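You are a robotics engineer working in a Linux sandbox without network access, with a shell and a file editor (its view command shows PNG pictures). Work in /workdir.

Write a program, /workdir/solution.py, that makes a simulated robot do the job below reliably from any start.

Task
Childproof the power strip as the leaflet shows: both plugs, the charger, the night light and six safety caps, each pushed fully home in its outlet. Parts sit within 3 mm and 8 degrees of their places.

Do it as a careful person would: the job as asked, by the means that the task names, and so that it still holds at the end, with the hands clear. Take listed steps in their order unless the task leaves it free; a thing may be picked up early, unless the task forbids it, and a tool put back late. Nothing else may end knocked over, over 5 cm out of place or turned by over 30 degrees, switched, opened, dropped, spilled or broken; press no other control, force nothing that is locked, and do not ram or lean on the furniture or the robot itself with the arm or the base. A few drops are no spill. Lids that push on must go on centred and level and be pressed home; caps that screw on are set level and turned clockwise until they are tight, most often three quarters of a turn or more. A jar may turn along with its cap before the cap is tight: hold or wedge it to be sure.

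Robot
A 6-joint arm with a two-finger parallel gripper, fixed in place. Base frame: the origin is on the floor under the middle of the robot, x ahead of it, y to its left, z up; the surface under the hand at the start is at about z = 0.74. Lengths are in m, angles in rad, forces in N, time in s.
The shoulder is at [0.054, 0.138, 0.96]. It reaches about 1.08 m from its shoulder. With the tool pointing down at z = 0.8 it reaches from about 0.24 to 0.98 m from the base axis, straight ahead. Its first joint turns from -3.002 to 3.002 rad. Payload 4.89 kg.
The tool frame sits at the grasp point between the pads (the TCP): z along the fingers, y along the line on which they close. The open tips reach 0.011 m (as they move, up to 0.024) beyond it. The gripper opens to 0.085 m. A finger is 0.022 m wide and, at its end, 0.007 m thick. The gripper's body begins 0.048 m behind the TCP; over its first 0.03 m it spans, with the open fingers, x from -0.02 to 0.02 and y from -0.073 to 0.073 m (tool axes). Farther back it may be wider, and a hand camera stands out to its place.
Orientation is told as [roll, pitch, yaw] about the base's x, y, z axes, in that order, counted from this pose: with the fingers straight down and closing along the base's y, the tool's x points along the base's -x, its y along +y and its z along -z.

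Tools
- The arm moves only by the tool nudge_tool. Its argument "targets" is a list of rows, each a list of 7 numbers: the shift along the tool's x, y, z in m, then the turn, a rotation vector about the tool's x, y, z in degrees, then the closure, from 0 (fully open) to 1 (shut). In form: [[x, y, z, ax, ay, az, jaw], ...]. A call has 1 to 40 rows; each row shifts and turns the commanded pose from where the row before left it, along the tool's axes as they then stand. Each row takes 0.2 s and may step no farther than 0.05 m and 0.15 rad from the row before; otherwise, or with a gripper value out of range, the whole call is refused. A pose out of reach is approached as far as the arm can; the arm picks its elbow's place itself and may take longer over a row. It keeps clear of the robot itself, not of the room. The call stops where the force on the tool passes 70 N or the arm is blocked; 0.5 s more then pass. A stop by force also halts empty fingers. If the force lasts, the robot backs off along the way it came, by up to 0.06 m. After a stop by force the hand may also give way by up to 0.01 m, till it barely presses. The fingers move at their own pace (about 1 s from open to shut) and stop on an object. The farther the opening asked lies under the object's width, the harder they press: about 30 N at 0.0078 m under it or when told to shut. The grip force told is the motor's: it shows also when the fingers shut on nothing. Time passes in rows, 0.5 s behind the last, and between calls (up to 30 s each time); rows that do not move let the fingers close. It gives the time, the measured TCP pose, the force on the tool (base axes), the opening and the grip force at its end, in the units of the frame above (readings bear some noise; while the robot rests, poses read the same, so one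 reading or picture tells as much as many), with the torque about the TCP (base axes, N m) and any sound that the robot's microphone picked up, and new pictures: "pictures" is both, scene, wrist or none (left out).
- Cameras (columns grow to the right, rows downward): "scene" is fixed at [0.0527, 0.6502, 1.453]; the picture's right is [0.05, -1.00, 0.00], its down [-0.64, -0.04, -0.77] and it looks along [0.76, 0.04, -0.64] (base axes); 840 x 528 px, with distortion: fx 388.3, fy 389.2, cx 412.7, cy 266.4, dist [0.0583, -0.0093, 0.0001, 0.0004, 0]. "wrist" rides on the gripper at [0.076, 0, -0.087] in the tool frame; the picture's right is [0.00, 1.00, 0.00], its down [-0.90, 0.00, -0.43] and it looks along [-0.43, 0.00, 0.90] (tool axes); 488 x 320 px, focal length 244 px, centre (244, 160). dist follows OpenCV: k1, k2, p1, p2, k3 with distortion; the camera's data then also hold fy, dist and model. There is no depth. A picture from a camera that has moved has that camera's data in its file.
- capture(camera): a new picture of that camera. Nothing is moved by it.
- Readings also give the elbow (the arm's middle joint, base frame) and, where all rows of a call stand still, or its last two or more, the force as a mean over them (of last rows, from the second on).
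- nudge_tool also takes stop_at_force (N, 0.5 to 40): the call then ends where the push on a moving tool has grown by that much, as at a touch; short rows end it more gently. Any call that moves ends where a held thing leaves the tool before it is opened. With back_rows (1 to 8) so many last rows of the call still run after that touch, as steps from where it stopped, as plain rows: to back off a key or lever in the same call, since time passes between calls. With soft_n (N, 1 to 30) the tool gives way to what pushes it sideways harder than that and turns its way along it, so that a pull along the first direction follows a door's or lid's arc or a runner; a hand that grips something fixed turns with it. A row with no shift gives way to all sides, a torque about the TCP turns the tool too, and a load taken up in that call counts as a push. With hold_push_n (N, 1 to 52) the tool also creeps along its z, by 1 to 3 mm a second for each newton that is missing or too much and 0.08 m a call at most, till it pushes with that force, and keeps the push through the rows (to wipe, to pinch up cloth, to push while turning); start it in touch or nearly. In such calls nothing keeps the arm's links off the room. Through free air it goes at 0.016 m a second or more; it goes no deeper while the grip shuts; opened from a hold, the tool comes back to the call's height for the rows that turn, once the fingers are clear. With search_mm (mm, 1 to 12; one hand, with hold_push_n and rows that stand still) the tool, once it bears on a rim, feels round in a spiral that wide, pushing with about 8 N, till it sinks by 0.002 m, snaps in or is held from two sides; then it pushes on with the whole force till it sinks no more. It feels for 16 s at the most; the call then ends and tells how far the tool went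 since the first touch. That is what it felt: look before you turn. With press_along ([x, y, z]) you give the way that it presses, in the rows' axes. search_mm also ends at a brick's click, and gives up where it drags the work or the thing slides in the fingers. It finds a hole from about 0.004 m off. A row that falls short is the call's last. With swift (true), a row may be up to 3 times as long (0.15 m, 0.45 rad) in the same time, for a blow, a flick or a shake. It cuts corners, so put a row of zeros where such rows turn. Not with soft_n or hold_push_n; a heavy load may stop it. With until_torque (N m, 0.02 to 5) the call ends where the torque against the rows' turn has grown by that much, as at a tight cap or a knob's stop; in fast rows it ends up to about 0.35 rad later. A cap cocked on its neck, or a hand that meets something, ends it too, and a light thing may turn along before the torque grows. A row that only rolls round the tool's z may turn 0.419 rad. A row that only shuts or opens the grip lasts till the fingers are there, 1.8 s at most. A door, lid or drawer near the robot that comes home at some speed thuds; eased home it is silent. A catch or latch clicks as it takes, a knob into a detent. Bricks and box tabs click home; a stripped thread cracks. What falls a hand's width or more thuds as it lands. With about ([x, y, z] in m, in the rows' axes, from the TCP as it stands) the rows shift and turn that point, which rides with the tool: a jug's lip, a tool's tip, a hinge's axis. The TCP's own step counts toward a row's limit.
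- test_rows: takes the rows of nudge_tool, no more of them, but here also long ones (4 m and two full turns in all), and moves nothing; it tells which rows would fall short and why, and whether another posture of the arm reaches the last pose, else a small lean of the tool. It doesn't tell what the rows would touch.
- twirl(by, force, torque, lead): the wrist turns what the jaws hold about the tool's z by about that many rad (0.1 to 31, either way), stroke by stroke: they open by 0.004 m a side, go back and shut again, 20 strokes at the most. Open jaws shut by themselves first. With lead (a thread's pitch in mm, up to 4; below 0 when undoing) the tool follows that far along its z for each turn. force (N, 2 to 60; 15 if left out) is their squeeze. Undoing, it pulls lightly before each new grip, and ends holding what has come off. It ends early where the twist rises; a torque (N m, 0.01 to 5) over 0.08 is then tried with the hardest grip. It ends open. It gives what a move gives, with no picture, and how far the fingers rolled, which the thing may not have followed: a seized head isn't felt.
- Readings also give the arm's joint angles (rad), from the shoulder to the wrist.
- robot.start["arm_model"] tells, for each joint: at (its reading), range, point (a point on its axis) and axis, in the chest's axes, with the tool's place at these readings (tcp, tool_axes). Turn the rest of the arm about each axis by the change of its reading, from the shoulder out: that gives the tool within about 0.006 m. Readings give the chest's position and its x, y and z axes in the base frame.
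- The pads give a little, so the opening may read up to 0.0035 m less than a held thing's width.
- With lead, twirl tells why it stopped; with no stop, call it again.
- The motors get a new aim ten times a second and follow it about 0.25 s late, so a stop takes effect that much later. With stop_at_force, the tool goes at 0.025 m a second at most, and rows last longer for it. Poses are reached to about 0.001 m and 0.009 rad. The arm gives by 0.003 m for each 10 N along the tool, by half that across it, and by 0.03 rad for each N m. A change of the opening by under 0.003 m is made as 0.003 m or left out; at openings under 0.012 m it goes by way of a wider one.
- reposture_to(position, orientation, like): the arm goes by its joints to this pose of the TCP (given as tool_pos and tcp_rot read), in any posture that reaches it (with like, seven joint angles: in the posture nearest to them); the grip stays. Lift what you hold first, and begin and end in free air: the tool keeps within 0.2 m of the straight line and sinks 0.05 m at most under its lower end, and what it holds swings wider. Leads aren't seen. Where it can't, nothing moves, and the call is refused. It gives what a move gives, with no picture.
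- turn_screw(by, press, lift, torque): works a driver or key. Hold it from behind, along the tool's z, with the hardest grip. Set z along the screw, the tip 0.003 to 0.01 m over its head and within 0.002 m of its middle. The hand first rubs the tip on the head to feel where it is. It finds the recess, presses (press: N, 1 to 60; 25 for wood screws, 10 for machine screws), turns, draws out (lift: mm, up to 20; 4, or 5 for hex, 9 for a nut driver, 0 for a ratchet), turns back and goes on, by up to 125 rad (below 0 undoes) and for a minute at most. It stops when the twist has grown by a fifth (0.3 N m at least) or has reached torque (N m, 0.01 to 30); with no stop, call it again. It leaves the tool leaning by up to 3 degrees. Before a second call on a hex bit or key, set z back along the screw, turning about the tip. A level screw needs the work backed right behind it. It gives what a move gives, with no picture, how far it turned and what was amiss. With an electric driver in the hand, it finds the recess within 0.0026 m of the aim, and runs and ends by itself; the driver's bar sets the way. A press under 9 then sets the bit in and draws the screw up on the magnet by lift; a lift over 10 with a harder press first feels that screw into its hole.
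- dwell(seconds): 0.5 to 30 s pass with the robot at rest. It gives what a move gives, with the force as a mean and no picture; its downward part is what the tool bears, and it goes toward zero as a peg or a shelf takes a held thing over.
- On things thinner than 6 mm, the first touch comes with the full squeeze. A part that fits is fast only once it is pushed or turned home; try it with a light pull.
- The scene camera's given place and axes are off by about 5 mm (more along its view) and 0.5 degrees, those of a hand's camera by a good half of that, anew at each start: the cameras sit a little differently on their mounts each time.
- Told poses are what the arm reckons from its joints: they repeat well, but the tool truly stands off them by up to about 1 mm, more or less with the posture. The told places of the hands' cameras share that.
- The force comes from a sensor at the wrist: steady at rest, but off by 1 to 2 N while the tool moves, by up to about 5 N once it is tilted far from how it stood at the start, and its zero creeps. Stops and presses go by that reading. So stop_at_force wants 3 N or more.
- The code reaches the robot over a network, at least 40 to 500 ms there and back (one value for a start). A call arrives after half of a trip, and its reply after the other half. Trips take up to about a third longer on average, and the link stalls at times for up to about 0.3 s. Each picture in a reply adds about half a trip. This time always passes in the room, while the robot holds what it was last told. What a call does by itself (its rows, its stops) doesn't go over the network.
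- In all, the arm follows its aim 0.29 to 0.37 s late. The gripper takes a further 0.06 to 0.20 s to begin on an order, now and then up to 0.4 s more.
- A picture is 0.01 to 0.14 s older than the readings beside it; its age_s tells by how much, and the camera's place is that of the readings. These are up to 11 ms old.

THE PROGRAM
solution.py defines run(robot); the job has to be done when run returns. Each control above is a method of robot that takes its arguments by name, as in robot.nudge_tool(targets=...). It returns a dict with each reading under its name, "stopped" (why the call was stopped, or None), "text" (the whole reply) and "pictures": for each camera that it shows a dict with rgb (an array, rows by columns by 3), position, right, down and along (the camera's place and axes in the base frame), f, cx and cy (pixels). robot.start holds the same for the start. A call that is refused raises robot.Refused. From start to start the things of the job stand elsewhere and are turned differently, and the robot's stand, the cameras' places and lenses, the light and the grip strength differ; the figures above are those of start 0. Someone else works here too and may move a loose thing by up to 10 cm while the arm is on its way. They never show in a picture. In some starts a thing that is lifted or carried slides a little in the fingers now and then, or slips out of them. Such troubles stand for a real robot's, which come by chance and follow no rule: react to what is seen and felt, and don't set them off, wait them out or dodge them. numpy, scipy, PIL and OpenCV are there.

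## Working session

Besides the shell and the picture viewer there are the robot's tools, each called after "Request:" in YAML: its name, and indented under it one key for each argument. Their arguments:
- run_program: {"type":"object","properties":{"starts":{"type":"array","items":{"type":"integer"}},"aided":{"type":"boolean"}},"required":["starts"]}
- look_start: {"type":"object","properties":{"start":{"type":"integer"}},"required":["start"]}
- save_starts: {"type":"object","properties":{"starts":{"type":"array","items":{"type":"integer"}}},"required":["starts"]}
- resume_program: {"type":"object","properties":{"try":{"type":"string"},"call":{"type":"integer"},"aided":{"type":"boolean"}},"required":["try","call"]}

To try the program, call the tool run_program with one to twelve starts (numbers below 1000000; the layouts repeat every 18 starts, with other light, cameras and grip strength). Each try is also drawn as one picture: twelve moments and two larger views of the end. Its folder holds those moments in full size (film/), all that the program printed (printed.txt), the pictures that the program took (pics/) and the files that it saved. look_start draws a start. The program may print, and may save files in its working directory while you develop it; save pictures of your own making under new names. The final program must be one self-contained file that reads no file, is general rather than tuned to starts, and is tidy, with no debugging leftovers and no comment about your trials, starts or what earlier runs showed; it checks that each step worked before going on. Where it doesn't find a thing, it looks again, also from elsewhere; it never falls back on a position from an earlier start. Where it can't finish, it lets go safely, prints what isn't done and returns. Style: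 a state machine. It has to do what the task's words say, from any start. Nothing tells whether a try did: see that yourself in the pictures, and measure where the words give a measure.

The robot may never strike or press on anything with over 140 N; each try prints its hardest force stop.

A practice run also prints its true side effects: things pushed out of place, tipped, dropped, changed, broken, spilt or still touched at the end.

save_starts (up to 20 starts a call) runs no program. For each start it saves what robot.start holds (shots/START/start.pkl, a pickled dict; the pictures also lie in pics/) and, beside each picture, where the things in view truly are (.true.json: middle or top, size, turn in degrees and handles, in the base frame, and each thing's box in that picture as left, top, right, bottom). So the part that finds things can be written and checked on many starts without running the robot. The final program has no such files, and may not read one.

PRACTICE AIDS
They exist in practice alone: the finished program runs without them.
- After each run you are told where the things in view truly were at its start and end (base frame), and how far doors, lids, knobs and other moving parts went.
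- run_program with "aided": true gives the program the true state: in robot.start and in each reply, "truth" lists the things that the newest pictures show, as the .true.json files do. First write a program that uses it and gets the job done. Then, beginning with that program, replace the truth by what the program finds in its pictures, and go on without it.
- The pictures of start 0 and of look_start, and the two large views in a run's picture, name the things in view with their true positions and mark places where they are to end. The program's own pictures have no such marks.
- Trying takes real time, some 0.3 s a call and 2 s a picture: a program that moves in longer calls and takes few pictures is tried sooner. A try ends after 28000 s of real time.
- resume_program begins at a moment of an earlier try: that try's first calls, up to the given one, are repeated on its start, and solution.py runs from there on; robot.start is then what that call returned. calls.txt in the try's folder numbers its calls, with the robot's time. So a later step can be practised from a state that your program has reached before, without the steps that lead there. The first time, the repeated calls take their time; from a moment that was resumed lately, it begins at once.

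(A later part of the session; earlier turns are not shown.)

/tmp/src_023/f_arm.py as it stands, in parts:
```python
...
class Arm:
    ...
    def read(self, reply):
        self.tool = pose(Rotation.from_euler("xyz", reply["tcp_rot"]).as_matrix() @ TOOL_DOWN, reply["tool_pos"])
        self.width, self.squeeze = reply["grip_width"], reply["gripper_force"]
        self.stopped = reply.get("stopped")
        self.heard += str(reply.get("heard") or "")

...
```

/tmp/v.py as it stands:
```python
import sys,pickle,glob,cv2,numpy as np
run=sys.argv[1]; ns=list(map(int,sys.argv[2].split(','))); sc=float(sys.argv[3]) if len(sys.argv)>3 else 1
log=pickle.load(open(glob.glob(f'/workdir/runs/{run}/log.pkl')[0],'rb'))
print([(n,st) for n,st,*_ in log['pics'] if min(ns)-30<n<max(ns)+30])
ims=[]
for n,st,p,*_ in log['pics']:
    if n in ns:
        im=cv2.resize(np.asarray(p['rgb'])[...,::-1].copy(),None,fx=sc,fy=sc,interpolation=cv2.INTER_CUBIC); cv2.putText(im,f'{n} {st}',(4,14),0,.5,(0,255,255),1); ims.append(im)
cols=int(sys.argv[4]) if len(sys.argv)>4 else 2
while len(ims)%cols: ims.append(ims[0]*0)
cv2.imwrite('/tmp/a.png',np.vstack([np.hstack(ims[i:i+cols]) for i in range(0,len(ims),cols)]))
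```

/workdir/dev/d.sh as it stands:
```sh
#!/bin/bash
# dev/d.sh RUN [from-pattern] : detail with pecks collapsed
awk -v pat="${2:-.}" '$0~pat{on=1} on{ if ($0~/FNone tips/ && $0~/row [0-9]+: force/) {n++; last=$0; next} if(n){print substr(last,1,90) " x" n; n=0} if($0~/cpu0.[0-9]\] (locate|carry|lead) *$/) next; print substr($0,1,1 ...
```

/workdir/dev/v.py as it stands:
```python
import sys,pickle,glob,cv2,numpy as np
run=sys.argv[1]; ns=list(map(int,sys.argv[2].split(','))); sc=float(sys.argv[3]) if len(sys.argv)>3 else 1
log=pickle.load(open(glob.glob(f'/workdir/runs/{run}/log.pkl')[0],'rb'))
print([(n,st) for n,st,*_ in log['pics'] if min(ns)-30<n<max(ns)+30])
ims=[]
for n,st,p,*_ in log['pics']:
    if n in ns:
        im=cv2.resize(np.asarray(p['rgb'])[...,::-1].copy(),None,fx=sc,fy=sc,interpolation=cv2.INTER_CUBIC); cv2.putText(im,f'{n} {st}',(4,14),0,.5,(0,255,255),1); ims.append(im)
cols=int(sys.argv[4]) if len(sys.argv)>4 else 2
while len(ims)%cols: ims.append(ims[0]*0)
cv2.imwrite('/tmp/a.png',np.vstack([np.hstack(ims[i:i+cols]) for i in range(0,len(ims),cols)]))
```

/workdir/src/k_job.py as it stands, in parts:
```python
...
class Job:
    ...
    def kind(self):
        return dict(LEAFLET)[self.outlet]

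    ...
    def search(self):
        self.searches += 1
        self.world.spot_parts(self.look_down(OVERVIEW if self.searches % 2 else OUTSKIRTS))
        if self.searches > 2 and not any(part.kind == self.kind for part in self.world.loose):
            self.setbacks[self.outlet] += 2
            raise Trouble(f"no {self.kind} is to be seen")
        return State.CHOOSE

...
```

```bash
cd /workdir; cp -r src /tmp/src_034; grep -E "choose|search|inspect|survey|calib" runs/034_start120/detail.txt | cut -c1-170 | head -70; echo; dev/d.sh 034_start119 "choose .'back', 4" | cut -c1-200 | head -90
```

```text
   calib [0.6686 0.4783 0.7739] -44.99 0.11 [0.1 0.4 0.9] 0.772
[19s #0-14 cpu3.4] survey 
   calib [0.6661 0.4793 0.7726] -44.98 0.24 [ 2.8 -0.9  1.8] 0.7725
[49s #14-29 cpu1.9] calibrate 
[49s #29-29 cpu0.0] choose ('back', 1) ('cap', array([0.772, 0.515, 0.76 ]), 0.94) loose 10
[104s #56-56 cpu0.0] choose ('back', 2) ('cap', array([0.611, 0.365, 0.76 ]), 0.94) loose 9
[155s #87-87 cpu0.0] choose ('back', 3) ('cap', array([0.616, 0.674, 0.76 ]), 0.94) loose 8
[208s #117-117 cpu0.0] choose ('front', 0) ('cap', array([0.447, 0.493, 0.76 ]), 0.93) loose 7
[258s #144-144 cpu0.0] choose ('front', 2) ('cap', array([0.35 , 0.467, 0.76 ]), 0.93) loose 6
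[311s #175-175 cpu0.0] choose ('front', 3) ('cap', array([0.294, 0.746, 0.76 ]), 0.94) loose 5
[378s #204-204 cpu0.0] choose ('front', 4) ('night light', array([0.736, 0.202, 0.764]), 0.85) loose 4
[435s #236-236 cpu0.0] choose ('front', 1) ('charger', array([0.852, 0.277, 0.757]), 0.95) loose 3
[442s #241-241 cpu0.0] choose ('front', 1) ('charger', array([0.802, 0.35 , 0.757]), 0.93) loose 3
[447s #245-245 cpu0.0] choose ('front', 1) ('charger', array([0.846, 0.279, 0.757]), 0.8) loose 3
[452s #249-249 cpu0.0] choose ('front', 1) ('charger', array([0.802, 0.349, 0.757]), 0.89) loose 3
[457s #253-253 cpu0.0] choose ('front', 1) ('charger', array([0.846, 0.279, 0.757]), 0.8) loose 3
[462s #257-257 cpu0.0] choose ('front', 1) ('charger', array([0.802, 0.35 , 0.757]), 0.93) loose 3
[467s #261-261 cpu0.0] choose ('front', 1) ('charger', array([0.846, 0.279, 0.757]), 0.8) loose 3
[472s #265-265 cpu0.0] choose ('front', 1) ('charger', array([0.802, 0.35 , 0.757]), 0.9) loose 3
[478s #269-269 cpu0.0] choose ('front', 1) ('charger', array([0.846, 0.279, 0.757]), 0.8) loose 3
[483s #273-273 cpu0.0] choose ('front', 1) ('charger', array([0.802, 0.35 , 0.757]), 0.89) loose 3
[488s #277-277 cpu0.0] choose ('front', 1) ('charger', array([0.846, 0.279, 0.757]), 0.81) loose 3
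[493s #281-281 cpu0.0] choose ('front', 1) ('charger', array([0.802, 0.349, 0.757]), 0.89) loose 3
[498s #285-285 cpu0.0] choose ('front', 1) ('charger', array([0.845, 0.279, 0.757]), 0.78) loose 3
[503s #289-289 cpu0.0] choose ('front', 1) ('charger', array([0.801, 0.349, 0.757]), 0.89) loose 3
[508s #293-293 cpu0.0] choose ('front', 1) ('charger', array([0.846, 0.279, 0.757]), 0.78) loose 3
[513s #297-297 cpu0.0] choose ('front', 1) ('charger', array([0.802, 0.35 , 0.757]), 0.88) loose 3
[518s #301-301 cpu0.0] choose ('front', 1) ('charger', array([0.846, 0.279, 0.757]), 0.79) loose 3
[523s #305-305 cpu0.0] choose ('front', 1) ('charger', array([0.801, 0.349, 0.757]), 0.91) loose 3
[529s #309-309 cpu0.0] choose ('front', 1) ('charger', array([0.845, 0.279, 0.757]), 0.78) loose 3
[535s #313-313 cpu0.0] choose ('front', 1) ('charger', array([0.802, 0.349, 0.757]), 0.88) loose 3
[541s #317-317 cpu0.0] choose ('front', 1) ('charger', array([0.845, 0.279, 0.757]), 0.78) loose 3
[547s #321-321 cpu0.0] choose ('front', 1) ('charger', array([0.802, 0.349, 0.757]), 0.92) loose 3
[553s #325-325 cpu0.0] choose ('front', 1) ('charger', array([0.846, 0.279, 0.757]), 0.79) loose 3
[559s #329-329 cpu0.0] choose ('front', 1) ('charger', array([0.802, 0.349, 0.757]), 0.89) loose 3
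[564s #333-333 cpu0.0] choose ('front', 1) ('charger', array([0.846, 0.279, 0.757]), 0.79) loose 3
[569s #337-337 cpu0.0] choose ('front', 1) ('charger', array([0.802, 0.35 , 0.757]), 0.89) loose 3
[574s #341-341 cpu0.0] choose ('front', 1) ('charger', array([0.846, 0.279, 0.757]), 0.78) loose 3
[579s #345-345 cpu0.0] choose ('front', 1) ('charger', array([0.802, 0.35 , 0.757]), 0.9) loose 3
[584s #349-349 cpu0.0] choose ('front', 1) ('charger', array([0.846, 0.279, 0.757]), 0.78) loose 3
[589s #353-353 cpu0.0] choose ('front', 1) ('charger', array([0.802, 0.35 , 0.757]), 0.89) loose 3
[595s #357-357 cpu0.0] choose ('front', 1) ('charger', array([0.846, 0.279, 0.757]), 0.79) loose 3
[601s #361-361 cpu0.0] choose ('front', 1) ('charger', array([0.802, 0.35 , 0.757]), 0.89) loose 3
[607s #365-365 cpu0.0] choose ('front', 1) ('charger', array([0.846, 0.279, 0.757]), 0.78) loose 3
[612s #369-369 cpu0.0] choose ('front', 1) ('charger', array([0.802, 0.35 , 0.757]), 0.89) loose 3
[617s #373-373 cpu0.0] choose ('front', 1) ('charger', array([0.846, 0.279, 0.757]), 0.77) loose 3
[622s #377-377 cpu0.0] choose ('front', 1) ('charger', array([0.802, 0.349, 0.757]), 0.87) loose 3
[627s #381-381 cpu0.0] choose ('front', 1) ('charger', array([0.846, 0.279, 0.757]), 0.78) loose 3
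[632s #385-385 cpu0.0] choose ('front', 1) ('charger', array([0.802, 0.35 , 0.757]), 0.89) loose 3
[637s #389-389 cpu0.0] choose ('front', 1) ('charger', array([0.846, 0.279, 0.757]), 0.79) loose 3
[642s #393-393 cpu0.0] choose ('front', 1) ('charger', array([0.802, 0.35 , 0.757]), 0.86) loose 3
[648s #397-397 cpu0.0] choose ('front', 1) ('charger', array([0.846, 0.279, 0.757]), 0.78) loose 3
[653s #401-401 cpu0.0] choose ('front', 1) ('charger', array([0.802, 0.35 , 0.757]), 0.88) loose 3
[659s #405-405 cpu0.0] choose ('front', 1) ('charger', array([0.846, 0.279, 0.757]), 0.79) loose 3
[665s #409-409 cpu0.0] choose ('front', 1) ('charger', array([0.802, 0.35 , 0.757]), 0.87) loose 3
[671s #413-413 cpu0.0] choose ('front', 1) ('charger', array([0.846, 0.279, 0.757]), 0.78) loose 3
[677s #417-417 cpu0.0] choose ('front', 1) ('charger', array([0.801, 0.349, 0.757]), 0.88) loose 3
[683s #421-421 cpu0.0] choose ('front', 1) ('charger', array([0.846, 0.279, 0.757]), 0.77) loose 3
[688s #425-425 cpu0.0] choose ('front', 1) ('charger', array([0.802, 0.35 , 0.757]), 0.88) loose 3
[694s #429-429 cpu0.0] choose ('front', 1) ('charger', array([0.846, 0.279, 0.757]), 0.78) loose 3
[699s #433-433 cpu0.0] choose ('front', 1) ('charger', array([0.802, 0.35 , 0.757]), 0.87) loose 3
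[704s #437-437 cpu0.0] choose ('front', 1) ('charger', array([0.846, 0.279, 0.757]), 0.76) loose 3
[709s #441-441 cpu0.0] choose ('front', 1) ('charger', array([0.802, 0.35 , 0.757]), 0.86) loose 3
[714s #445-445 cpu0.0] choose ('front', 1) ('charger', array([0.846, 0.279, 0.757]), 0.78) loose 3
[719s #449-449 cpu0.0] choose ('front', 1) ('charger', array([0.802, 0.349, 0.757]), 0.87) loose 3
[724s #453-453 cpu0.0] choose ('front', 1) ('charger', array([0.846, 0.279, 0.757]), 0.76) loose 3
[729s #457-457 cpu0.0] choose ('front', 1) ('charger', array([0.802, 0.35 , 0.757]), 0.88) loose 3
[736s #461-461 cpu0.0] choose ('front', 1) ('charger', array([0.846, 0.279, 0.757]), 0.76) loose 3
[740s #465-465 cpu0.0] choose ('front', 1) ('charger', array([0.801, 0.349, 0.757]), 0.88) loose 3
[746s #469-469 cpu0.0] choose ('front', 1) ('charger', array([0.846, 0.279, 0.757]), 0.75) loose 3

[528s #266-266 cpu0.0] choose ('back', 4) ('pink plug', array([0.895, 0.275, 0.752]), 0.88) loose 2
   #271 recognise pink plug n2 share 0.68 at [0.89  0.288 0.749] tilt 90.0 err [-0.   0.1 -0.1] yaw -0.8 truetilt 90
[540s #271-271 cpu2.6] plan final True rough False o40 sq True w26 m0.70 tilt 10>80 to [0.766 0.35  0.772]
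     #274 refine pick share 0.89 tips moved 0.6 turn 0.3
[558s #271-277 cpu0.1] pick w26.0 F43.5
     #279 FNone tips [-0.4  4.2 13.2] f[11.7, 10.8, -0.6] w26.0  
     #283 righted share 0.70 lean 14.3 tip [-0.2  2.2 17.6] tilt pred 5.8 fit 3.8 (-3.8) true 4 err [ 0.1  1.4 -0.8]
[574s #277-283 cpu0.4] right 
     #285 cord in the way False
     #288 F9 tips [-0.1  4.4 -7.5] f[1.3, -0.1, 2.4] w26.0  stopped in row 3: it sank and bears again, or is held from two sides; e i
        mean force: [0.78, 0.18, 6.98] | the tool went since the first touch: [0.0015, 0.0024, -0.0062]
     #289 F22 tips [-0.1  4.4 -7.8] f[-3.5, -1.6, 21.2] w26.0  
     #290 F2 tips [-0.1  4.3 -8. ] f[0.8, -0.2, 1.0] w26.0  
[592s #286-292 cpu0.0] insert 
     #295 FNone fing [0.1 0.2 9.6] f[1.2, 0.3, 0.9] w12.7  stopped in row 4: force; 
     #296 F15 fing [0.3 0.6 9.4] f[-1.1, -0.3, 14.8] w12.7  
     #297 F24 fing [0.3 0.7 9.3] f[-1.8, -1.1, 24.2] w12.7  
     #298 F33 fing [0.6 0.9 9.1] f[-3.4, -1.8, 31.7] w13.1  
     #299 F5 fing [ 0.3 -0.   9.2] f[-0.6, -0.1, 4.6] w12.7  
     #300 F42 fing [0.8 0.8 8.8] f[-5.2, -1.9, 40.6] w13.1  
     #301 F5 fing [0.1 0.2 8.9] f[0.0, 0.0, 4.5] w12.7  
     #302 F50 fing [0.7 0.8 8.6] f[-6.7, -2.3, 48.0] w13.7  
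     #303 F5 fing [0.6 0.2 8.4] f[-0.1, -1.9, 4.6] w12.7  
[615s #292-306 cpu0.1] press 
press: the pink plug stands 8.4 mm proud
[615s #306-306 cpu0.0] recover 
[633s #306-315 cpu1.1] look_round 
[633s #315-315 cpu0.0] choose ('back', 4) ('pink plug', array([0.77 , 0.352, 0.783]), 0.8) loose 2
   #319 recognise pink plug n2 share 0.56 at [0.779 0.342 0.792] tilt 90.3 err [ 2.9 -0.8  0. ] yaw -80.9 truetilt 5
   #321 recognise pink plug n3 share 0.86 at [0.766 0.351 0.781] tilt 4.1 err [-0.1  0.7  0.8] yaw 0.3 truetilt 5
[646s #315-321 cpu2.0] locate 
[646s #321-321 cpu0.7] plan final True rough False o40 sq True w26 m1.04 tilt 4>0 to [0.766 0.35  0.772]
[663s #321-327 cpu0.0] pick w26.4 F44.8
     #331 cord in the way False
     #333 FNone tips [-0.4 -0.4  5.8] f[1.1, 0.9, 0.8] w26.4  stopped in row 2: force;  x1
     #334 F9 tips [ 1.5 -0.2 -4.1] f[1.5, 1.5, 1.1] w26.4  stopped in row 3: it sank and bears again, or is held from two sides; e i
        mean force: [0.31, 0.6, 6.99] | the tool went since the first touch: [0.0012, -0.0009, -0.0096]
[679s #332-334 cpu0.0] insert 
insert: the pink plug's blades don't find the slots
     #339 FNone tips [ 0.9 -0.8  3.5] f[2.3, -0.7, 0.1] w26.4  stopped in row 8: force;  x1
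     #340 F1.5 tips [ 0.9 -0.7  3.4] f[3.0, -3.1, 1.9] w26.4  
[696s #334-342 cpu0.1] recover 
[714s #342-351 cpu1.0] look_round 
[714s #351-351 cpu0.0] choose ('back', 4) ('pink plug', array([0.808, 0.402, 0.751]), 0.9) loose 2
   #355 recognise pink plug n2 share 0.88 at [0.793 0.394 0.75 ] tilt 90.0 err [-0.6  0.1  0.5] yaw 0.3 truetilt 90
[723s #351-355 cpu1.0] locate 
[723s #355-355 cpu2.3] plan final True rough False o40 sq True w26 m0.89 tilt 0>90 to [0.766 0.35  0.772]
     #358 refine pick share 0.90 tips moved 0.2 turn 0.2
[735s #355-361 cpu0.1] pick w26.0 F42.1
     #363 FNone tips [-0.7  4.2 21.4] f[12.3, 12.6, 4.4] w26.0  
     #367 righted share 0.67 lean 27.2 tip [-0.3  4.8 14. ] tilt pred 3.2 fit 9.1 (9.1) true 11 err [-0.2  2.1 -1.6]
     #369 FNone tips [-1.2 32.  -9.5] f[11.5, 9.3, -2.4] w26.0  
     #373 righted share 0.78 lean 15.8 tip [-0.4  6.3 15. ] tilt pred 2.0 fit 2.2 (-2.2) true 1 err [-0.2  1.6 -1.8]
[758s #361-373 cpu0.6] right 
     #375 cord in the way False
     #379 F9 tips [ -0.4   3.2 -11.8] f[2.3, 0.0, 1.4] w26.0  stopped in row 3: it sank and bears again, or is held from two sides; e i
        mean force: [0.43, 0.07, 7.1] | the tool went since the first touch: [0.0019, 0.0017, -0.0104]
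     #380 F22 tips [ -0.5   3.  -17. ] f[-3.8, -1.1, 16.0] w26.0 snap 
     #381 F2 tips [ -0.6   2.9 -17. ] f[0.7, 0.4, 0.9] w26.0  
[778s #376-383 cpu0.0] insert 
[778s #383-383 cpu0.0] choose ('back', 0) ('teal plug', array([0.531, 0.687, 0.752]), 0.86) loose 1
   #388 recognise teal plug n2 share 0.82 at [0.54  0.671 0.75 ] tilt 90.0 err [-0.1 -0.6  0.7] yaw -1.3 truetilt 90
[788s #388-388 cpu2.4] plan final True rough False o40 sq True w26 m0.89 tilt 0>90 to [0.608 0.508 0.772]
     #391 refine pick share 0.87 tips moved 1.1 turn 0.9
[802s #388-393 cpu0.1] pick w26.0 F43.4
     #395 FNone tips [ 0.9  4.9 21.2] f[13.1, 11.9, 4.8] w26.0  
     #399 righted share 0.78 lean 24.8 tip [-0.3  5.2 14.9] tilt pred 3.8 fit 7.1 (7.1) true 11 err [ 0.1  3.2 -2.3]
[816s #393-399 cpu0.3] right 
     #401 cord in the way False
     #406 F9 tips [ -0.    4.6 -12. ] f[1.6, 0.1, 2.1] w26.0  stopped in row 3: it sank and bears again, or is held from two sides; e i
        mean force: [0.79, 0.05, 6.82] | the tool went since the first touch: [0.002, 0.0022, -0.0105]
     #407 F22 tips [ -0.4   4.5 -17.2] f[-2.4, -1.4, 17.9] w26.0 snap 
     #408 F2 tips [ -0.3   4.4 -17.2] f[1.2, 0.6, 1.4] w26.0  
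[836s #402-410 cpu0.0] insert 
[836s #410-410 cpu0.0] choose None None loose 0
[836s #410-410 cpu0.0] inspect 
     #416 FNone fing [-0.1  0.3  0.2] f[1.1, -0.1, 1.3] w0.0  stopped in row 7: force; 
     #417 F15 fing [-0.   0.4  0. ] f[-1.8, -1.3, 14.9] w0.0  
     #418 F24 fing [-0.   0.6 -0.1] f[-3.6, -2.3, 23.5] w0.0  
     #419 F33 fing [-0.   0.7 -0.2] f[-5.5, -3.0, 33.2] w0.0  
     #420 F5 fing [-0.1  0.7  0.2] f[0.4, -0.6, 5.0] w0.0  
[854s #410-421 cpu0.3] press 
[854s #421-421 cpu0.0] choose None None loose 0
[854s #421-421 cpu0.0] inspect 
     #425 FNone fing [-0.1  0.5  0.1] f[0.8, 0.3, 1.0] w0.0  stopped in row 7: force; 
     #426 F15 fing [-0.1  0.6  0. ] f[-2.8, -0.8, 16.5] w0.0  
     #427 F24 fing [-0.   0.7 -0.1] f[-4.7, -1.2, 24.3] w0.0  
     #428 F33 fing [-0.   0.7 -0.2] f[-6.5, -1.6, 32.0] w0.0  
     #429 F5 fing [0.  0.6 0. ] f[-0.4, -0.1, 4.8] w0.0  
[870s #421-430 cpu0.1] press 
```

```bash
cd /workdir && python3 dev/v.py 034_start120 239,241,243,245,247,249 1.1 3 >/dev/null; grep -n -A12 "#465-465" runs/034_start120/detail.txt | cut -c1-150; grep -E "recognise charger" runs/034_start120/detail.txt | cut -c1-150 | head
```

```text
247:[740s #465-465 cpu0.0] choose ('front', 1) ('charger', array([0.801, 0.349, 0.757]), 0.88) loose 3
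248-[746s #465-469 cpu0.7] locate 
249-[746s #469-469 cpu0.0] choose ('front', 1) ('charger', array([0.846, 0.279, 0.757]), 0.75) loose 3
250-[751s #469-473 cpu0.7] locate 
251-[751s #473-473 cpu0.0] choose ('front', 1) ('charger', array([0.802, 0.35 , 0.757]), 0.88) loose 3
252-[757s #473-477 cpu0.7] locate 
253-[757s #477-477 cpu0.0] choose ('front', 1) ('charger', array([0.846, 0.28 , 0.757]), 0.76) loose 3
254-[762s #477-481 cpu0.7] locate 
255-[762s #481-481 cpu0.0] choose ('front', 1) ('charger', array([0.802, 0.35 , 0.757]), 0.86) loose 3
256-[768s #481-485 cpu0.8] locate 
257-[768s #485-485 cpu0.0] choose ('front', 1) ('charger', array([0.846, 0.279, 0.757]), 0.76) loose 3
258-[774s #485-489 cpu0.6] locate 
259-[774s #489-489 cpu0.0] choose ('front', 1) ('charger', array([0.802, 0.35 , 0.757]), 0.87) loose 3
   #517 recognise charger n2 share 0.12 at [0.798 0.348 0.756] tilt 0.0 err [-52.5  63.8  11.4] yaw 88.0 truetilt 90
   #523 recognise charger n2 share 0.71 at [0.851 0.293 0.755] tilt 90.1 err [-0.4  0.1  0.9] yaw -0.2 truetilt 90
```

View /tmp/a.png

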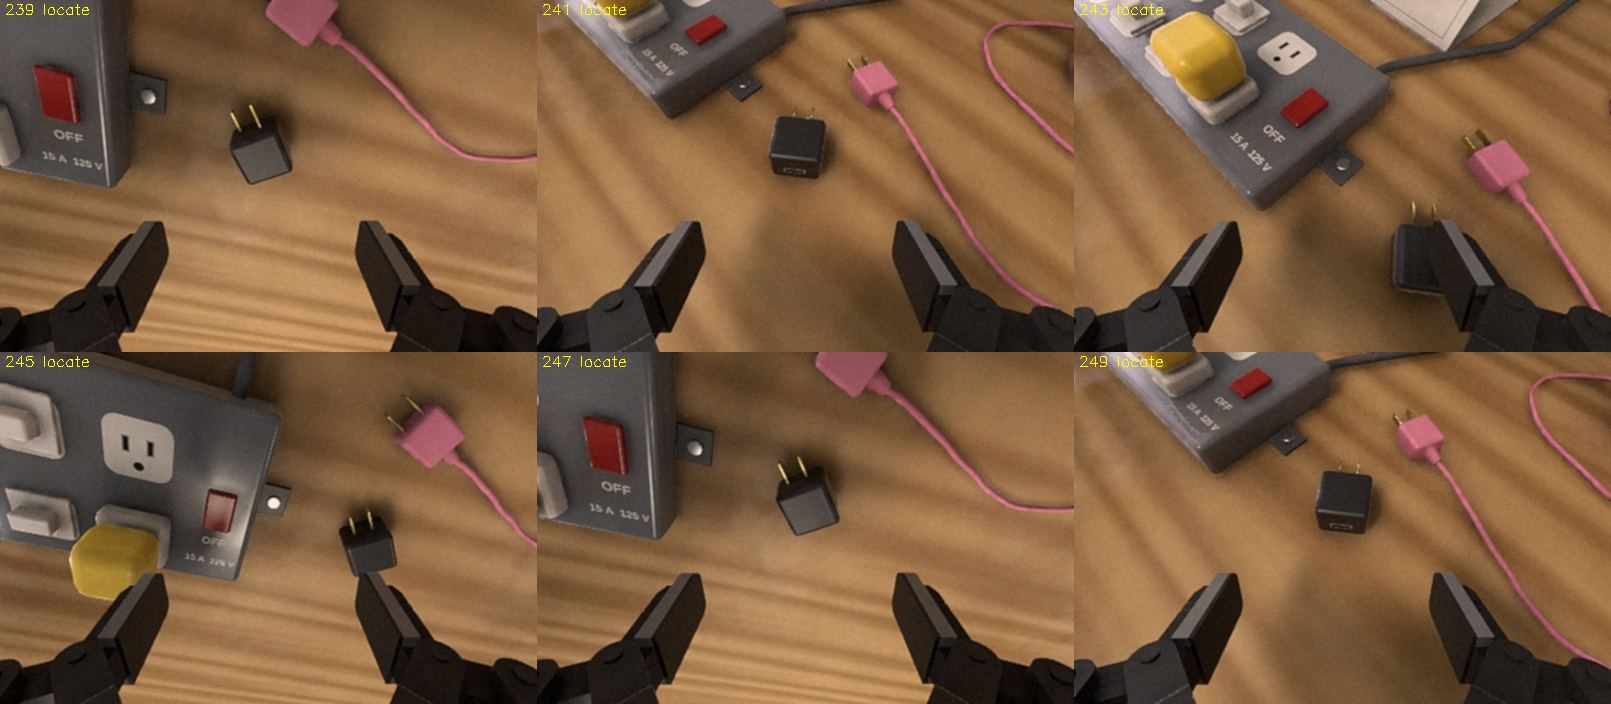

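```bash
cd /workdir && cat src/e_fit.py && cat > dev/plugstat.py <<'EOF'
import glob,re,sys,numpy as np
rows=[]
for f in sorted(sum([glob.glob(f'/workdir/runs/{p}_start*/detail.txt') for p in sys.argv[1:]],[])):
    L=open(f).read().split('\n'); last=None
    for i,l in enumerate(L):
        if 'choose (' in l: kind=re.search(r"\('(\w+ plug)",l); kind=kind and kind.group(1); last=None
        m=re.search(r'righted share ([\d.]+) lean ([\d.]+).*fit ([\d.]+) \((-?[\d.]+)\) true (\d+) err \[(.*)\]',l)
        if m: last=(float(m[1]),float(m[2]),float(m[4]),int(m[5]),[float(x) for x in m[6].split()])
        m=re.search(r'F9 tips \[(.*?)\]',l)
        if m and last:
            tips=[float(x) for x in m[1].split()]
            w=re.search(r'first touch: \[(.*)\]',L[i+1]); w=np.array([float(x) for x in w[1].split(',')])*1000 if w else np.full(3,np.nan)
            snap='snap' in L[i+2] or 'snap' in l
            print(f.split('/')[3].ljust(13),kind,'sh %.2f lean %4.1f fit %4.1f true %2d'%last[:4],'err',last[4],'tips',tips,'went u %.1f v %.1f z %.1f'%((w[0]-w[1])*.707,(w[0]+w[1])*.707,w[2]),'snap' if snap else 'NO')
            rows.append((last[2],last[3],*last[4],*tips,(w[0]+w[1])*.707,snap)); last=None
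R=np.array(rows); print(len(R),np.nanmean(R,0).round(2),np.nanstd(R,0).round(2))
EOF
python3 dev/plugstat.py 023 029 034
```

```text
# ------------------------------------------------------------------------------------ fitting a part

DARK_RIM = 0.00045  # a glossy black edge mirrors its background, so it looks this much smaller


def outline(view, pieces, T, spacing=2.5):
    """Points on the part's visible outline, their outward normals in the picture and their pieces' numbers."""
    eye = apply(inverse(T), view.eye)
    points, normals, owners = [], [], []
    for number, piece in enumerate(pieces):
        if not piece.sharp:
            continue
        pixels = view.project(apply(T, piece.core))
        hull = cv2.convexHull(pixels.astype(np.float32), returnPoints=False)[:, 0]
        a, b = piece.core[hull], piece.core[np.roll(hull, -1)]
        out = unit(np.cross(a - eye, b - eye))
        out *= np.sign(np.sum(out * (a - piece.centre), 1, keepdims=True))
        counts = (np.linalg.norm(pixels[hull] - pixels[np.roll(hull, -1)], axis=1) / spacing).astype(int)
        side = np.repeat(np.arange(len(hull)), counts)
        s = np.concatenate([(np.arange(n) + 0.5) / max(n, 1) for n in counts])[:, None]
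        p, n = a[side] * (1 - s) + b[side] * s, out[side]
        if piece.radius > 0.002:
            p, n = np.vstack([p, a]), np.vstack([n, unit(out + np.roll(out, 1, 0))])
        p = p + (piece.radius - (DARK_RIM if piece.colour == "black" else 0)) * n
        seen = np.ones(len(p), bool)
        for other in pieces:
            if other is not piece:
                seen &= ~other.blocks(eye, p) & (other.distance(p) > -0.0002)
        points.append(p[seen])
        normals.append(n[seen])
        owners.append(np.full(seen.sum(), number))
    points, normals, owners = np.vstack(points), np.vstack(normals), np.concatenate(owners)
    world = apply(T, points)
    pixels = view.project(world)
    normals = unit(view.project(apply(T, points + 0.0002 * normals)) - pixels)
    seen = view.contains(pixels, 4)
    if view.tool is not None:
        to_tool = inverse(view.tool)
        for piece in finger_pieces(view.width):
            seen &= ~piece.blocks(apply(to_tool, view.eye), apply(to_tool, world))
    return points[seen], normals[seen], owners[seen]


def find_edges(view, pieces, T, reach):
    """Outline points with the pixels where the picture shows them, and which of them were found."""
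    points, normals, owners = outline(view, pieces, T)
    pixels = view.project(apply(T, points))
    if len(points) == 0:
        return points, normals, pixels, np.zeros(0, bool)
    offsets = np.arange(-2 * reach - 6, 2 * reach + 7) / 2
    lines = pixels[:, None] + offsets[:, None] * normals[:, None]
    rgb = sample(view.rgb, lines)
    own = np.zeros(lines.shape[:2], np.float32)
    free = sample(view.unknown.astype(np.float32), (pixels + 2 * normals)[None])[0] < 0.5
    free |= pieces[0].colour not in ("white", "black")
    for number in set(owners):
        rows, colour = owners == number, pieces[number].colour
        own[rows] = sample(view.colour(colour), lines[rows])
        beyond = apply(inverse(T), view.eye + 2 * view.rays(pixels[rows] + 1.5 * normals[rows]))
        for other in pieces:
            if other.colour == colour and other is not pieces[number]:
                free[rows] &= ~other.blocks(apply(inverse(T), view.eye), beyond)
    step = np.linalg.norm(rgb[:, 8:-4] - rgb[:, 4:-8], axis=2)
    leaves = np.maximum(own[:, 2:-10], own[:, 4:-8]) - np.minimum(own[:, 10:-2], own[:, 12:])
    score = step * np.clip(leaves, 0, 1) * np.exp(-0.5 * (offsets[6:-6] / reach) ** 2)
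    best, rows = score.argmax(1), np.arange(len(points))
    near = best[:, None] + 6 + np.arange(-4, 5)
    profile = rgb[rows[:, None], near]
    contrast = profile[:, :2].mean(1) - profile[:, -2:].mean(1)
    inside = np.einsum("ijk,ik->ij", profile - profile[:, -2:].mean(1, keepdims=True), contrast)
    inside = np.clip(inside / np.maximum(np.sum(contrast ** 2, 1, keepdims=True), 1), 0, 1)
    offset = offsets[best + 6] + 0.5 * (inside.sum(1) - 4.5)
    found = score[rows, best] > 10
    return points[free], normals[free], (pixels + offset[:, None] * normals)[free], found[free]


def stiffness(axes, shift, spin):
    """A prior on a pose: how far it may shift along, and turn about, the three axes (columns)."""
    K = np.zeros((6, 6))
    K[:3, :3], K[3:, 3:] = (axes / shift).T, (axes / spin).T
    return K


def refine(views, pieces, T, prior, K, reaches=(6, 4, 2, 2)):
    """Pull the pose onto the edges in the pictures; also gives the share of the outline that then fits."""
    middle, share = pieces[0].centre, 0.0
    for reach in reaches:
        edges = [find_edges(view, pieces, T, reach) for view in views]
        for _ in range(3):
            pivot = apply(T, middle)
            rows, errors = [], []
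            for view, (points, normals, pixels, found) in zip(views, edges):
                world, n = apply(T, points[found]), normals[found]
                c = (world - view.eye) @ view.pose[:3, :3]
                slope = np.c_[n, -np.sum(n * c[:, :2], 1) / c[:, 2]] * view.focal[0] / c[:, 2:] @ view.pose[:3, :3].T
                rows.append(np.c_[slope, np.cross(world - pivot, slope)])
                errors.append(np.sum(n * (pixels[found] - view.project(world)), 1))
            J, e = np.vstack(rows), np.concatenate(errors)
            w = 0.7 / np.sqrt(1 + (e / (0.3 * reach)) ** 2)
            back = np.r_[apply(prior, middle) - pivot, rotvec(prior[:3, :3] @ T[:3, :3].T)]
            move = np.linalg.lstsq(np.vstack([J * w[:, None], K]), np.r_[e * w, K @ back], rcond=None)[0]
            T = shifted(turned(T, move[3:], pivot), move[:3])
        share = np.sum(np.exp(-0.5 * (e / 0.9) ** 2)) / max(sum(len(found) for *_, found in edges), 12)
    return T, share


class Patch:
    """The part of a picture round a point, for comparing a part's silhouette with the colours there."""

    def __init__(self, view, pieces, point):
        self.view, self.pieces = view, pieces
        half = int(min(0.05 * view.scale(point), 130))
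        self.corner = np.round(view.project(point)).astype(int) - half
        rows, columns = np.mgrid[:2 * half, :2 * half]
        pixels = np.dstack([columns, rows]) + self.corner
        self.colours = list(dict.fromkeys(piece.colour for piece in pieces))
        self.gain = [sample(np.float32(~view.blind(c)) * (2 * view.colour(c) - (0.6 if c == "brass" else 1)), pixels, 0.0)
                     for c in self.colours]
        self.area = (0.03 * view.scale(point)) ** 2

    def match(self, T):
        """Pixels of the right colour under the silhouette less those of a wrong one, as a share of a part's usual area."""
        mask = np.zeros(self.gain[0].shape, np.uint8)
        for piece in sorted(self.pieces, key=lambda p: -np.linalg.norm(apply(T, p.centre) - self.view.eye)):
            paint(mask, self.view.project(apply(T, piece.skin)) - self.corner, 1 + self.colours.index(piece.colour))
        return sum(gain[mask == 1 + i].sum() * (3 if c == "brass" else 1)
                   for i, (c, gain) in enumerate(zip(self.colours, self.gain))) / self.area


def level_prior(shift, spin, lift=0.001, tilt=0.01):
    return stiffness(np.eye(3), [shift, shift, lift], [tilt, tilt, spin])


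def recognise(views, kind, place, levels):
    """The pose of a part seen near this place, on a top at one of these levels; and how well it fits (to 1)."""
    pieces = SHAPES[kind]
    patches = [Patch(view, pieces, place) for view in views]

    def match(T):
        return np.mean([patch.match(T) for patch in patches])

    guesses = []
    for level, (rest, _) in itertools.product(levels, rests_of(kind)):
        ring = [turned(rest, Z * yaw * DEG) for yaw in range(0, 360 if abs(rest[2, 2]) < 0.99 else 180, 12)]
        ring = [shifted(T, np.r_[(place - apply(T, pieces[0].centre))[:2], level]) for T in ring]
        scores = np.array([match(T) for T in ring])
        guesses += [(scores[i], ring[i]) for i in np.flatnonzero((scores >= np.roll(scores, 1)) & (scores >= np.roll(scores, -1)))]
    fits = []
    for _, guess in sorted(guesses, key=lambda guess: -guess[0])[:8]:
        T, share = refine(views, pieces, guess, guess, level_prior(0.01, 0.4), (9, 6, 4, 2))
        fits.append((share + match(T), share, T))
        T, share = refine(views, pieces, T, T, level_prior(0.01, 0.4, 0.01, 0.4), (5, 3, 2, 2))
        fits.append((share + match(T) - 0.1, share, T))
    _, share, T = max(fits, key=lambda fit: fit[0])
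    return T, share


def blade_end(view, T, corner):
    """The pixel between the ends of a held plug's blades, which show as two thin lines that run up from its body."""
    tips = view.project(apply(T, [corner + [x, 0, 0] for x in (-0.00635, 0.00635)]))
    rows = view.project(apply(T, [0, np.sign(corner[1]) * 0.008, 0.001]))[1] - np.arange(2, 36, 0.5)
    line = 0
    for tip in tips:
        brass = sample(view.rgb, np.dstack(np.meshgrid(tip[0] + np.arange(-12, 13) / 2, rows))) @ [0.5, 0.5, -1]
        ridge = brass[:, 8:-8] - (brass[:, :-16] + brass[:, 16:]) / 2
        line = line + ridge[:, ridge[:12].mean(0).argmax()]
    excess = np.cumsum(line - 0.45 * np.median(line[:12]))
    return np.array([tips[:, 0].mean(), rows[excess.argmax()] - 1.1])


def fit_held_plug(view, pieces, T, corner):
    """A held plug's pose and its fit.  Its outline hardly tells how it has turned between the pads; its blades' length does."""
    free = [0.0003, 0.004, 0.004]
    placed, _ = refine([view], pieces, T, T, stiffness(T[:3, :3], free, [0.01, 0.01, 0.01]), (14, 9, 6, 4, 2))
    normal = unit(np.cross(view.rays(blade_end(view, placed, corner)), view.pose[:3, 0]))
    pads = apply(T, [0, 0, 0.021])
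    for _ in range(3):
        tip = apply(T, corner)
        T = turned(T, T[:3, 0] * np.clip((normal @ (view.eye - tip)) / (normal @ np.cross(T[:3, 0], tip - pads)), -0.3, 0.3), pads)
    on_sight = np.r_[normal, np.cross(apply(T, corner) - apply(T, pieces[0].centre), normal)] / 0.00003
    return refine([view], pieces, T, T, np.vstack([stiffness(T[:3, :3], free, [0.3, 0.01, 0.01]), on_sight]), (9, 6, 4, 2, 2))
023_start39   pink plug sh 0.86 lean 24.4 fit  6.7 true  8 err [-1.0, 2.0, -1.1] tips [0.0, 1.9, -10.5] went u -0.2 v 0.8 z -10.6 snap
023_start45   pink plug sh 0.73 lean 19.4 fit  1.4 true  1 err [-0.2, -0.4, -0.7] tips [-0.3, 1.7, -12.4] went u 0.3 v 0.3 z -6.7 snap
023_start45   teal plug sh 0.81 lean 22.1 fit  4.4 true  3 err [-0.2, 1.3, -1.2] tips [-0.3, 0.8, -11.5] went u 0.1 v -0.4 z -5.1 snap
023_start46   pink plug sh 0.82 lean 22.5 fit  4.6 true  3 err [0.6, 1.7, -1.6] tips [-0.6, 1.7, -11.6] went u 0.1 v -0.2 z -5.7 NO
023_start61   pink plug sh 0.85 lean 18.4 fit  0.6 true  3 err [0.0, -0.0, -0.3] tips [-0.6, 0.8, -10.2] went u 0.7 v -0.1 z -5.5 snap
023_start61   teal plug sh 0.89 lean 24.4 fit  6.9 true  9 err [-0.1, 1.1, -0.4] tips [-0.3, 2.1, -10.6] went u 0.1 v 0.8 z -10.6 snap
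023_start62   pink plug sh 0.78 lean 19.2 fit  1.3 true  0 err [0.1, 0.5, -0.4] tips [-0.7, -0.0, -10.8] went u 0.1 v -0.4 z -5.4 snap
023_start62   teal plug sh 0.76 lean 22.1 fit  4.4 true  5 err [0.2, 1.3, -0.7] tips [-1.0, 1.4, -11.2] went u 0.0 v -0.1 z -5.6 snap
023_start65   pink plug sh 0.78 lean 19.7 fit  2.0 true  2 err [0.2, 0.5, -0.7] tips [-0.2, 0.6, -11.3] went u 0.0 v -0.1 z -5.2 snap
023_start65   teal plug sh 0.79 lean 22.8 fit  4.9 true  5 err [0.8, 1.4, -0.7] tips [-0.3, 2.0, -11.5] went u -0.6 v 1.0 z -10.8 snap
029_start52   pink plug sh 0.71 lean 17.0 fit -0.9 true  0 err [0.6, 1.4, -1.0] tips [0.0, 1.6, -10.9] went u -0.2 v 0.6 z -10.7 snap
029_start53   pink plug sh 0.71 lean 17.7 fit -0.1 true  5 err [-0.7, 0.2, 0.3] tips [-0.1, 2.6, -8.3] went u -0.5 v 1.8 z -7.7 NO
029_start54   pink plug sh 0.79 lean 18.4 fit  0.8 true  4 err [-0.9, 0.8, -0.4] tips [-0.2, 2.2, -10.9] went u 0.0 v 1.3 z -10.5 snap
029_start54   teal plug sh 0.84 lean 22.1 fit  4.1 true  6 err [-0.8, 1.2, -0.2] tips [-0.4, 2.2, -11.0] went u -0.4 v 0.6 z -10.8 snap
029_start55   pink plug sh 0.85 lean 19.9 fit  1.8 true  2 err [-0.3, 1.1, -0.3] tips [-0.4, 0.6, -10.4] went u 0.1 v -0.4 z -5.2 snap
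029_start56   pink plug sh 0.77 lean 19.1 fit  1.2 true  0 err [0.5, 0.7, -0.4] tips [-0.1, 1.8, -11.5] went u 0.1 v 2.2 z -5.7 snap
029_start58   pink plug sh 0.81 lean 21.0 fit  3.1 true  5 err [-0.4, 1.7, -1.4] tips [-0.5, 1.5, -11.7] went u -0.2 v -0.1 z -5.3 snap
029_start58   teal plug sh 0.83 lean 20.1 fit  1.9 true  1 err [-0.1, 2.3, -1.0] tips [-0.7, 2.1, -11.5] went u -0.3 v 0.7 z -10.7 NO
029_start59   pink plug sh 0.83 lean 21.1 fit  3.3 true  5 err [0.1, 0.4, -0.4] tips [-0.3, 4.0, -2.9] went u -1.2 v 3.2 z -6.1 NO
029_start59   pink plug sh 0.84 lean 18.9 fit  1.0 true  2 err [0.2, 0.4, -0.8] tips [-0.2, 2.0, -11.2] went u -0.7 v 1.7 z -10.5 NO
029_start59   pink plug sh 0.84 lean 18.0 fit  0.4 true  3 err [-0.5, -1.5, 1.1] tips [-0.3, 0.3, -9.8] went u -0.6 v -1.7 z -5.3 snap
029_start59   teal plug sh 0.83 lean 21.2 fit  3.5 true  7 err [-0.3, 0.1, 0.3] tips [-0.4, 1.9, -10.3] went u 0.0 v 0.7 z -10.5 snap
029_start66   pink plug sh 0.81 lean 19.4 fit  1.7 true  6 err [0.5, -0.0, -1.0] tips [-0.2, 1.8, -10.7] went u 0.0 v 0.8 z -10.2 NO
029_start67   pink plug sh 0.85 lean 17.5 fit -0.1 true  2 err [-1.1, 1.2, -0.4] tips [-0.3, 1.1, -10.9] went u -0.1 v -0.4 z -5.7 snap
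029_start69   pink plug sh 0.72 lean 20.2 fit  2.4 true  1 err [0.3, -0.0, -0.4] tips [-0.4, 0.1, -11.4] went u 1.1 v -1.4 z -6.1 snap
029_start69   teal plug sh 0.78 lean 18.9 fit  0.9 true  0 err [0.5, 0.2, -0.9] tips [-0.8, 0.9, -11.1] went u 0.3 v 0.1 z -5.8 snap
034_start101  pink plug sh 0.81 lean 19.1 fit  1.0 true  1 err [-0.3, 2.0, -0.8] tips [-0.4, 0.7, -11.4] went u 0.3 v 0.1 z -5.2 snap
034_start101  teal plug sh 0.82 lean 24.6 fit  6.7 true  5 err [-0.7, 1.3, -1.1] tips [-0.3, 1.0, -11.6] went u 0.7 v -0.8 z -5.9 NO
034_start108  pink plug sh 0.83 lean 19.5 fit  1.8 true  1 err [-0.3, 1.0, 0.5] tips [-0.3, 1.6, -11.2] went u -0.3 v 1.6 z -5.1 snap
034_start108  teal plug sh 0.83 lean 20.6 fit  2.6 true  2 err [-0.0, 1.3, 0.6] tips [-0.2, 0.7, -10.6] went u -0.1 v 0.4 z -5.5 snap
034_start114  pink plug sh 0.78 lean 16.8 fit -1.4 true  0 err [-0.2, 0.8, -1.0] tips [-0.4, 1.9, -11.3] went u 0.0 v 0.1 z -5.1 snap
034_start114  teal plug sh 0.85 lean 17.1 fit -0.9 true  2 err [-0.0, 0.9, -1.4] tips [-0.1, 1.5, -12.4] went u 1.2 v -0.1 z -5.3 snap
034_start116  pink plug sh 0.86 lean 17.4 fit -0.4 true  1 err [-0.4, 1.6, -2.1] tips [-0.3, 1.5, -12.4] went u 0.3 v -1.4 z -6.0 snap
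034_start116  teal plug sh 0.82 lean 22.2 fit  4.3 true  2 err [-0.0, 1.6, -2.5] tips [-0.4, 1.9, -12.0] went u 0.4 v 0.1 z -5.5 NO
034_start119  pink plug sh 0.70 lean 14.3 fit -3.8 true  4 err [0.1, 1.4, -0.8] tips [-0.1, 4.4, -7.5] went u -0.6 v 2.8 z -6.2 NO
034_start119  pink plug sh 0.78 lean 15.8 fit -2.2 true  1 err [-0.2, 1.6, -1.8] tips [-0.4, 3.2, -11.8] went u 0.1 v 2.5 z -10.4 snap
034_start119  teal plug sh 0.78 lean 24.8 fit  7.1 true 11 err [0.1, 3.2, -2.3] tips [-0.0, 4.6, -12.0] went u -0.1 v 3.0 z -10.5 snap
034_start120  pink plug sh 0.70 lean 19.8 fit  2.0 true  6 err [0.3, 1.0, 0.4] tips [0.2, 2.6, -10.7] went u -0.6 v 1.8 z -10.3 NO
034_start120  teal plug sh 0.76 lean 22.0 fit  4.2 true  4 err [-0.0, 0.9, -0.3] tips [0.1, 1.9, -11.4] went u -0.1 v 0.0 z -5.7 snap
034_start135  pink plug sh 0.82 lean 19.7 fit  2.0 true  2 err [-0.0, -1.3, 0.2] tips [0.0, 0.6, -11.3] went u -0.1 v 1.4 z -5.5 snap
034_start135  teal plug sh 0.90 lean 18.6 fit  0.6 true  0 err [0.2, -0.0, -0.8] tips [0.0, -0.2, -11.4] went u -0.6 v 0.6 z -5.5 snap
034_start138  pink plug sh 0.44 lean 19.0 fit  1.2 true  5 err [0.7, 1.0, -0.7] tips [1.2, 1.9, -10.6] went u 0.0 v 0.1 z -5.8 NO
034_start169  pink plug sh 0.77 lean 15.8 fit -2.3 true  4 err [0.2, 2.0, -1.0] tips [-0.5, 0.9, -11.5] went u 0.2 v -0.1 z -5.8 snap
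034_start169  teal plug sh 0.82 lean 19.0 fit  0.9 true  0 err [-0.4, 1.6, -0.4] tips [-0.4, 3.0, -10.5] went u -0.3 v 1.6 z -10.6 snap
034_start171  pink plug sh 0.71 lean 23.3 fit  5.7 true  8 err [-0.8, -0.4, -1.4] tips [0.0, 2.6, -11.4] went u 0.4 v 0.8 z -10.8 snap
034_start171  teal plug sh 0.85 lean 21.7 fit  3.9 true  6 err [-0.3, -0.6, -1.1] tips [0.1, 2.4, -11.8] went u -0.6 v 0.4 z -10.7 snap
034_start57   pink plug sh 0.80 lean 20.2 fit  2.2 true  3 err [0.3, 0.3, 0.1] tips [-0.4, 0.9, -10.7] went u 0.6 v -0.1 z -5.6 snap
034_start68   pink plug sh 0.69 lean 19.5 fit  1.6 true  6 err [0.4, 0.1, -0.4] tips [-0.2, 2.3, -8.3] went u -1.0 v 1.7 z -8.2 NO
034_start68   teal plug sh 0.85 lean 18.9 fit  0.8 true  6 err [0.5, -0.1, 0.2] tips [-0.5, 2.9, -9.2] went u -0.5 v 1.8 z -9.1 NO
49 [  2.04   3.43  -0.06   0.83  -0.67  -0.26   1.72 -10.8    0.6    0.73] [2.42 2.64 0.45 0.9  0.73 0.32 1.03 1.5  1.09 0.44]
```

```bash
cd /workdir && python3 dev/v.py 034_start119 283,285,319,321,331,399 1.1 3 >/dev/null
```

```text
(no output)
```

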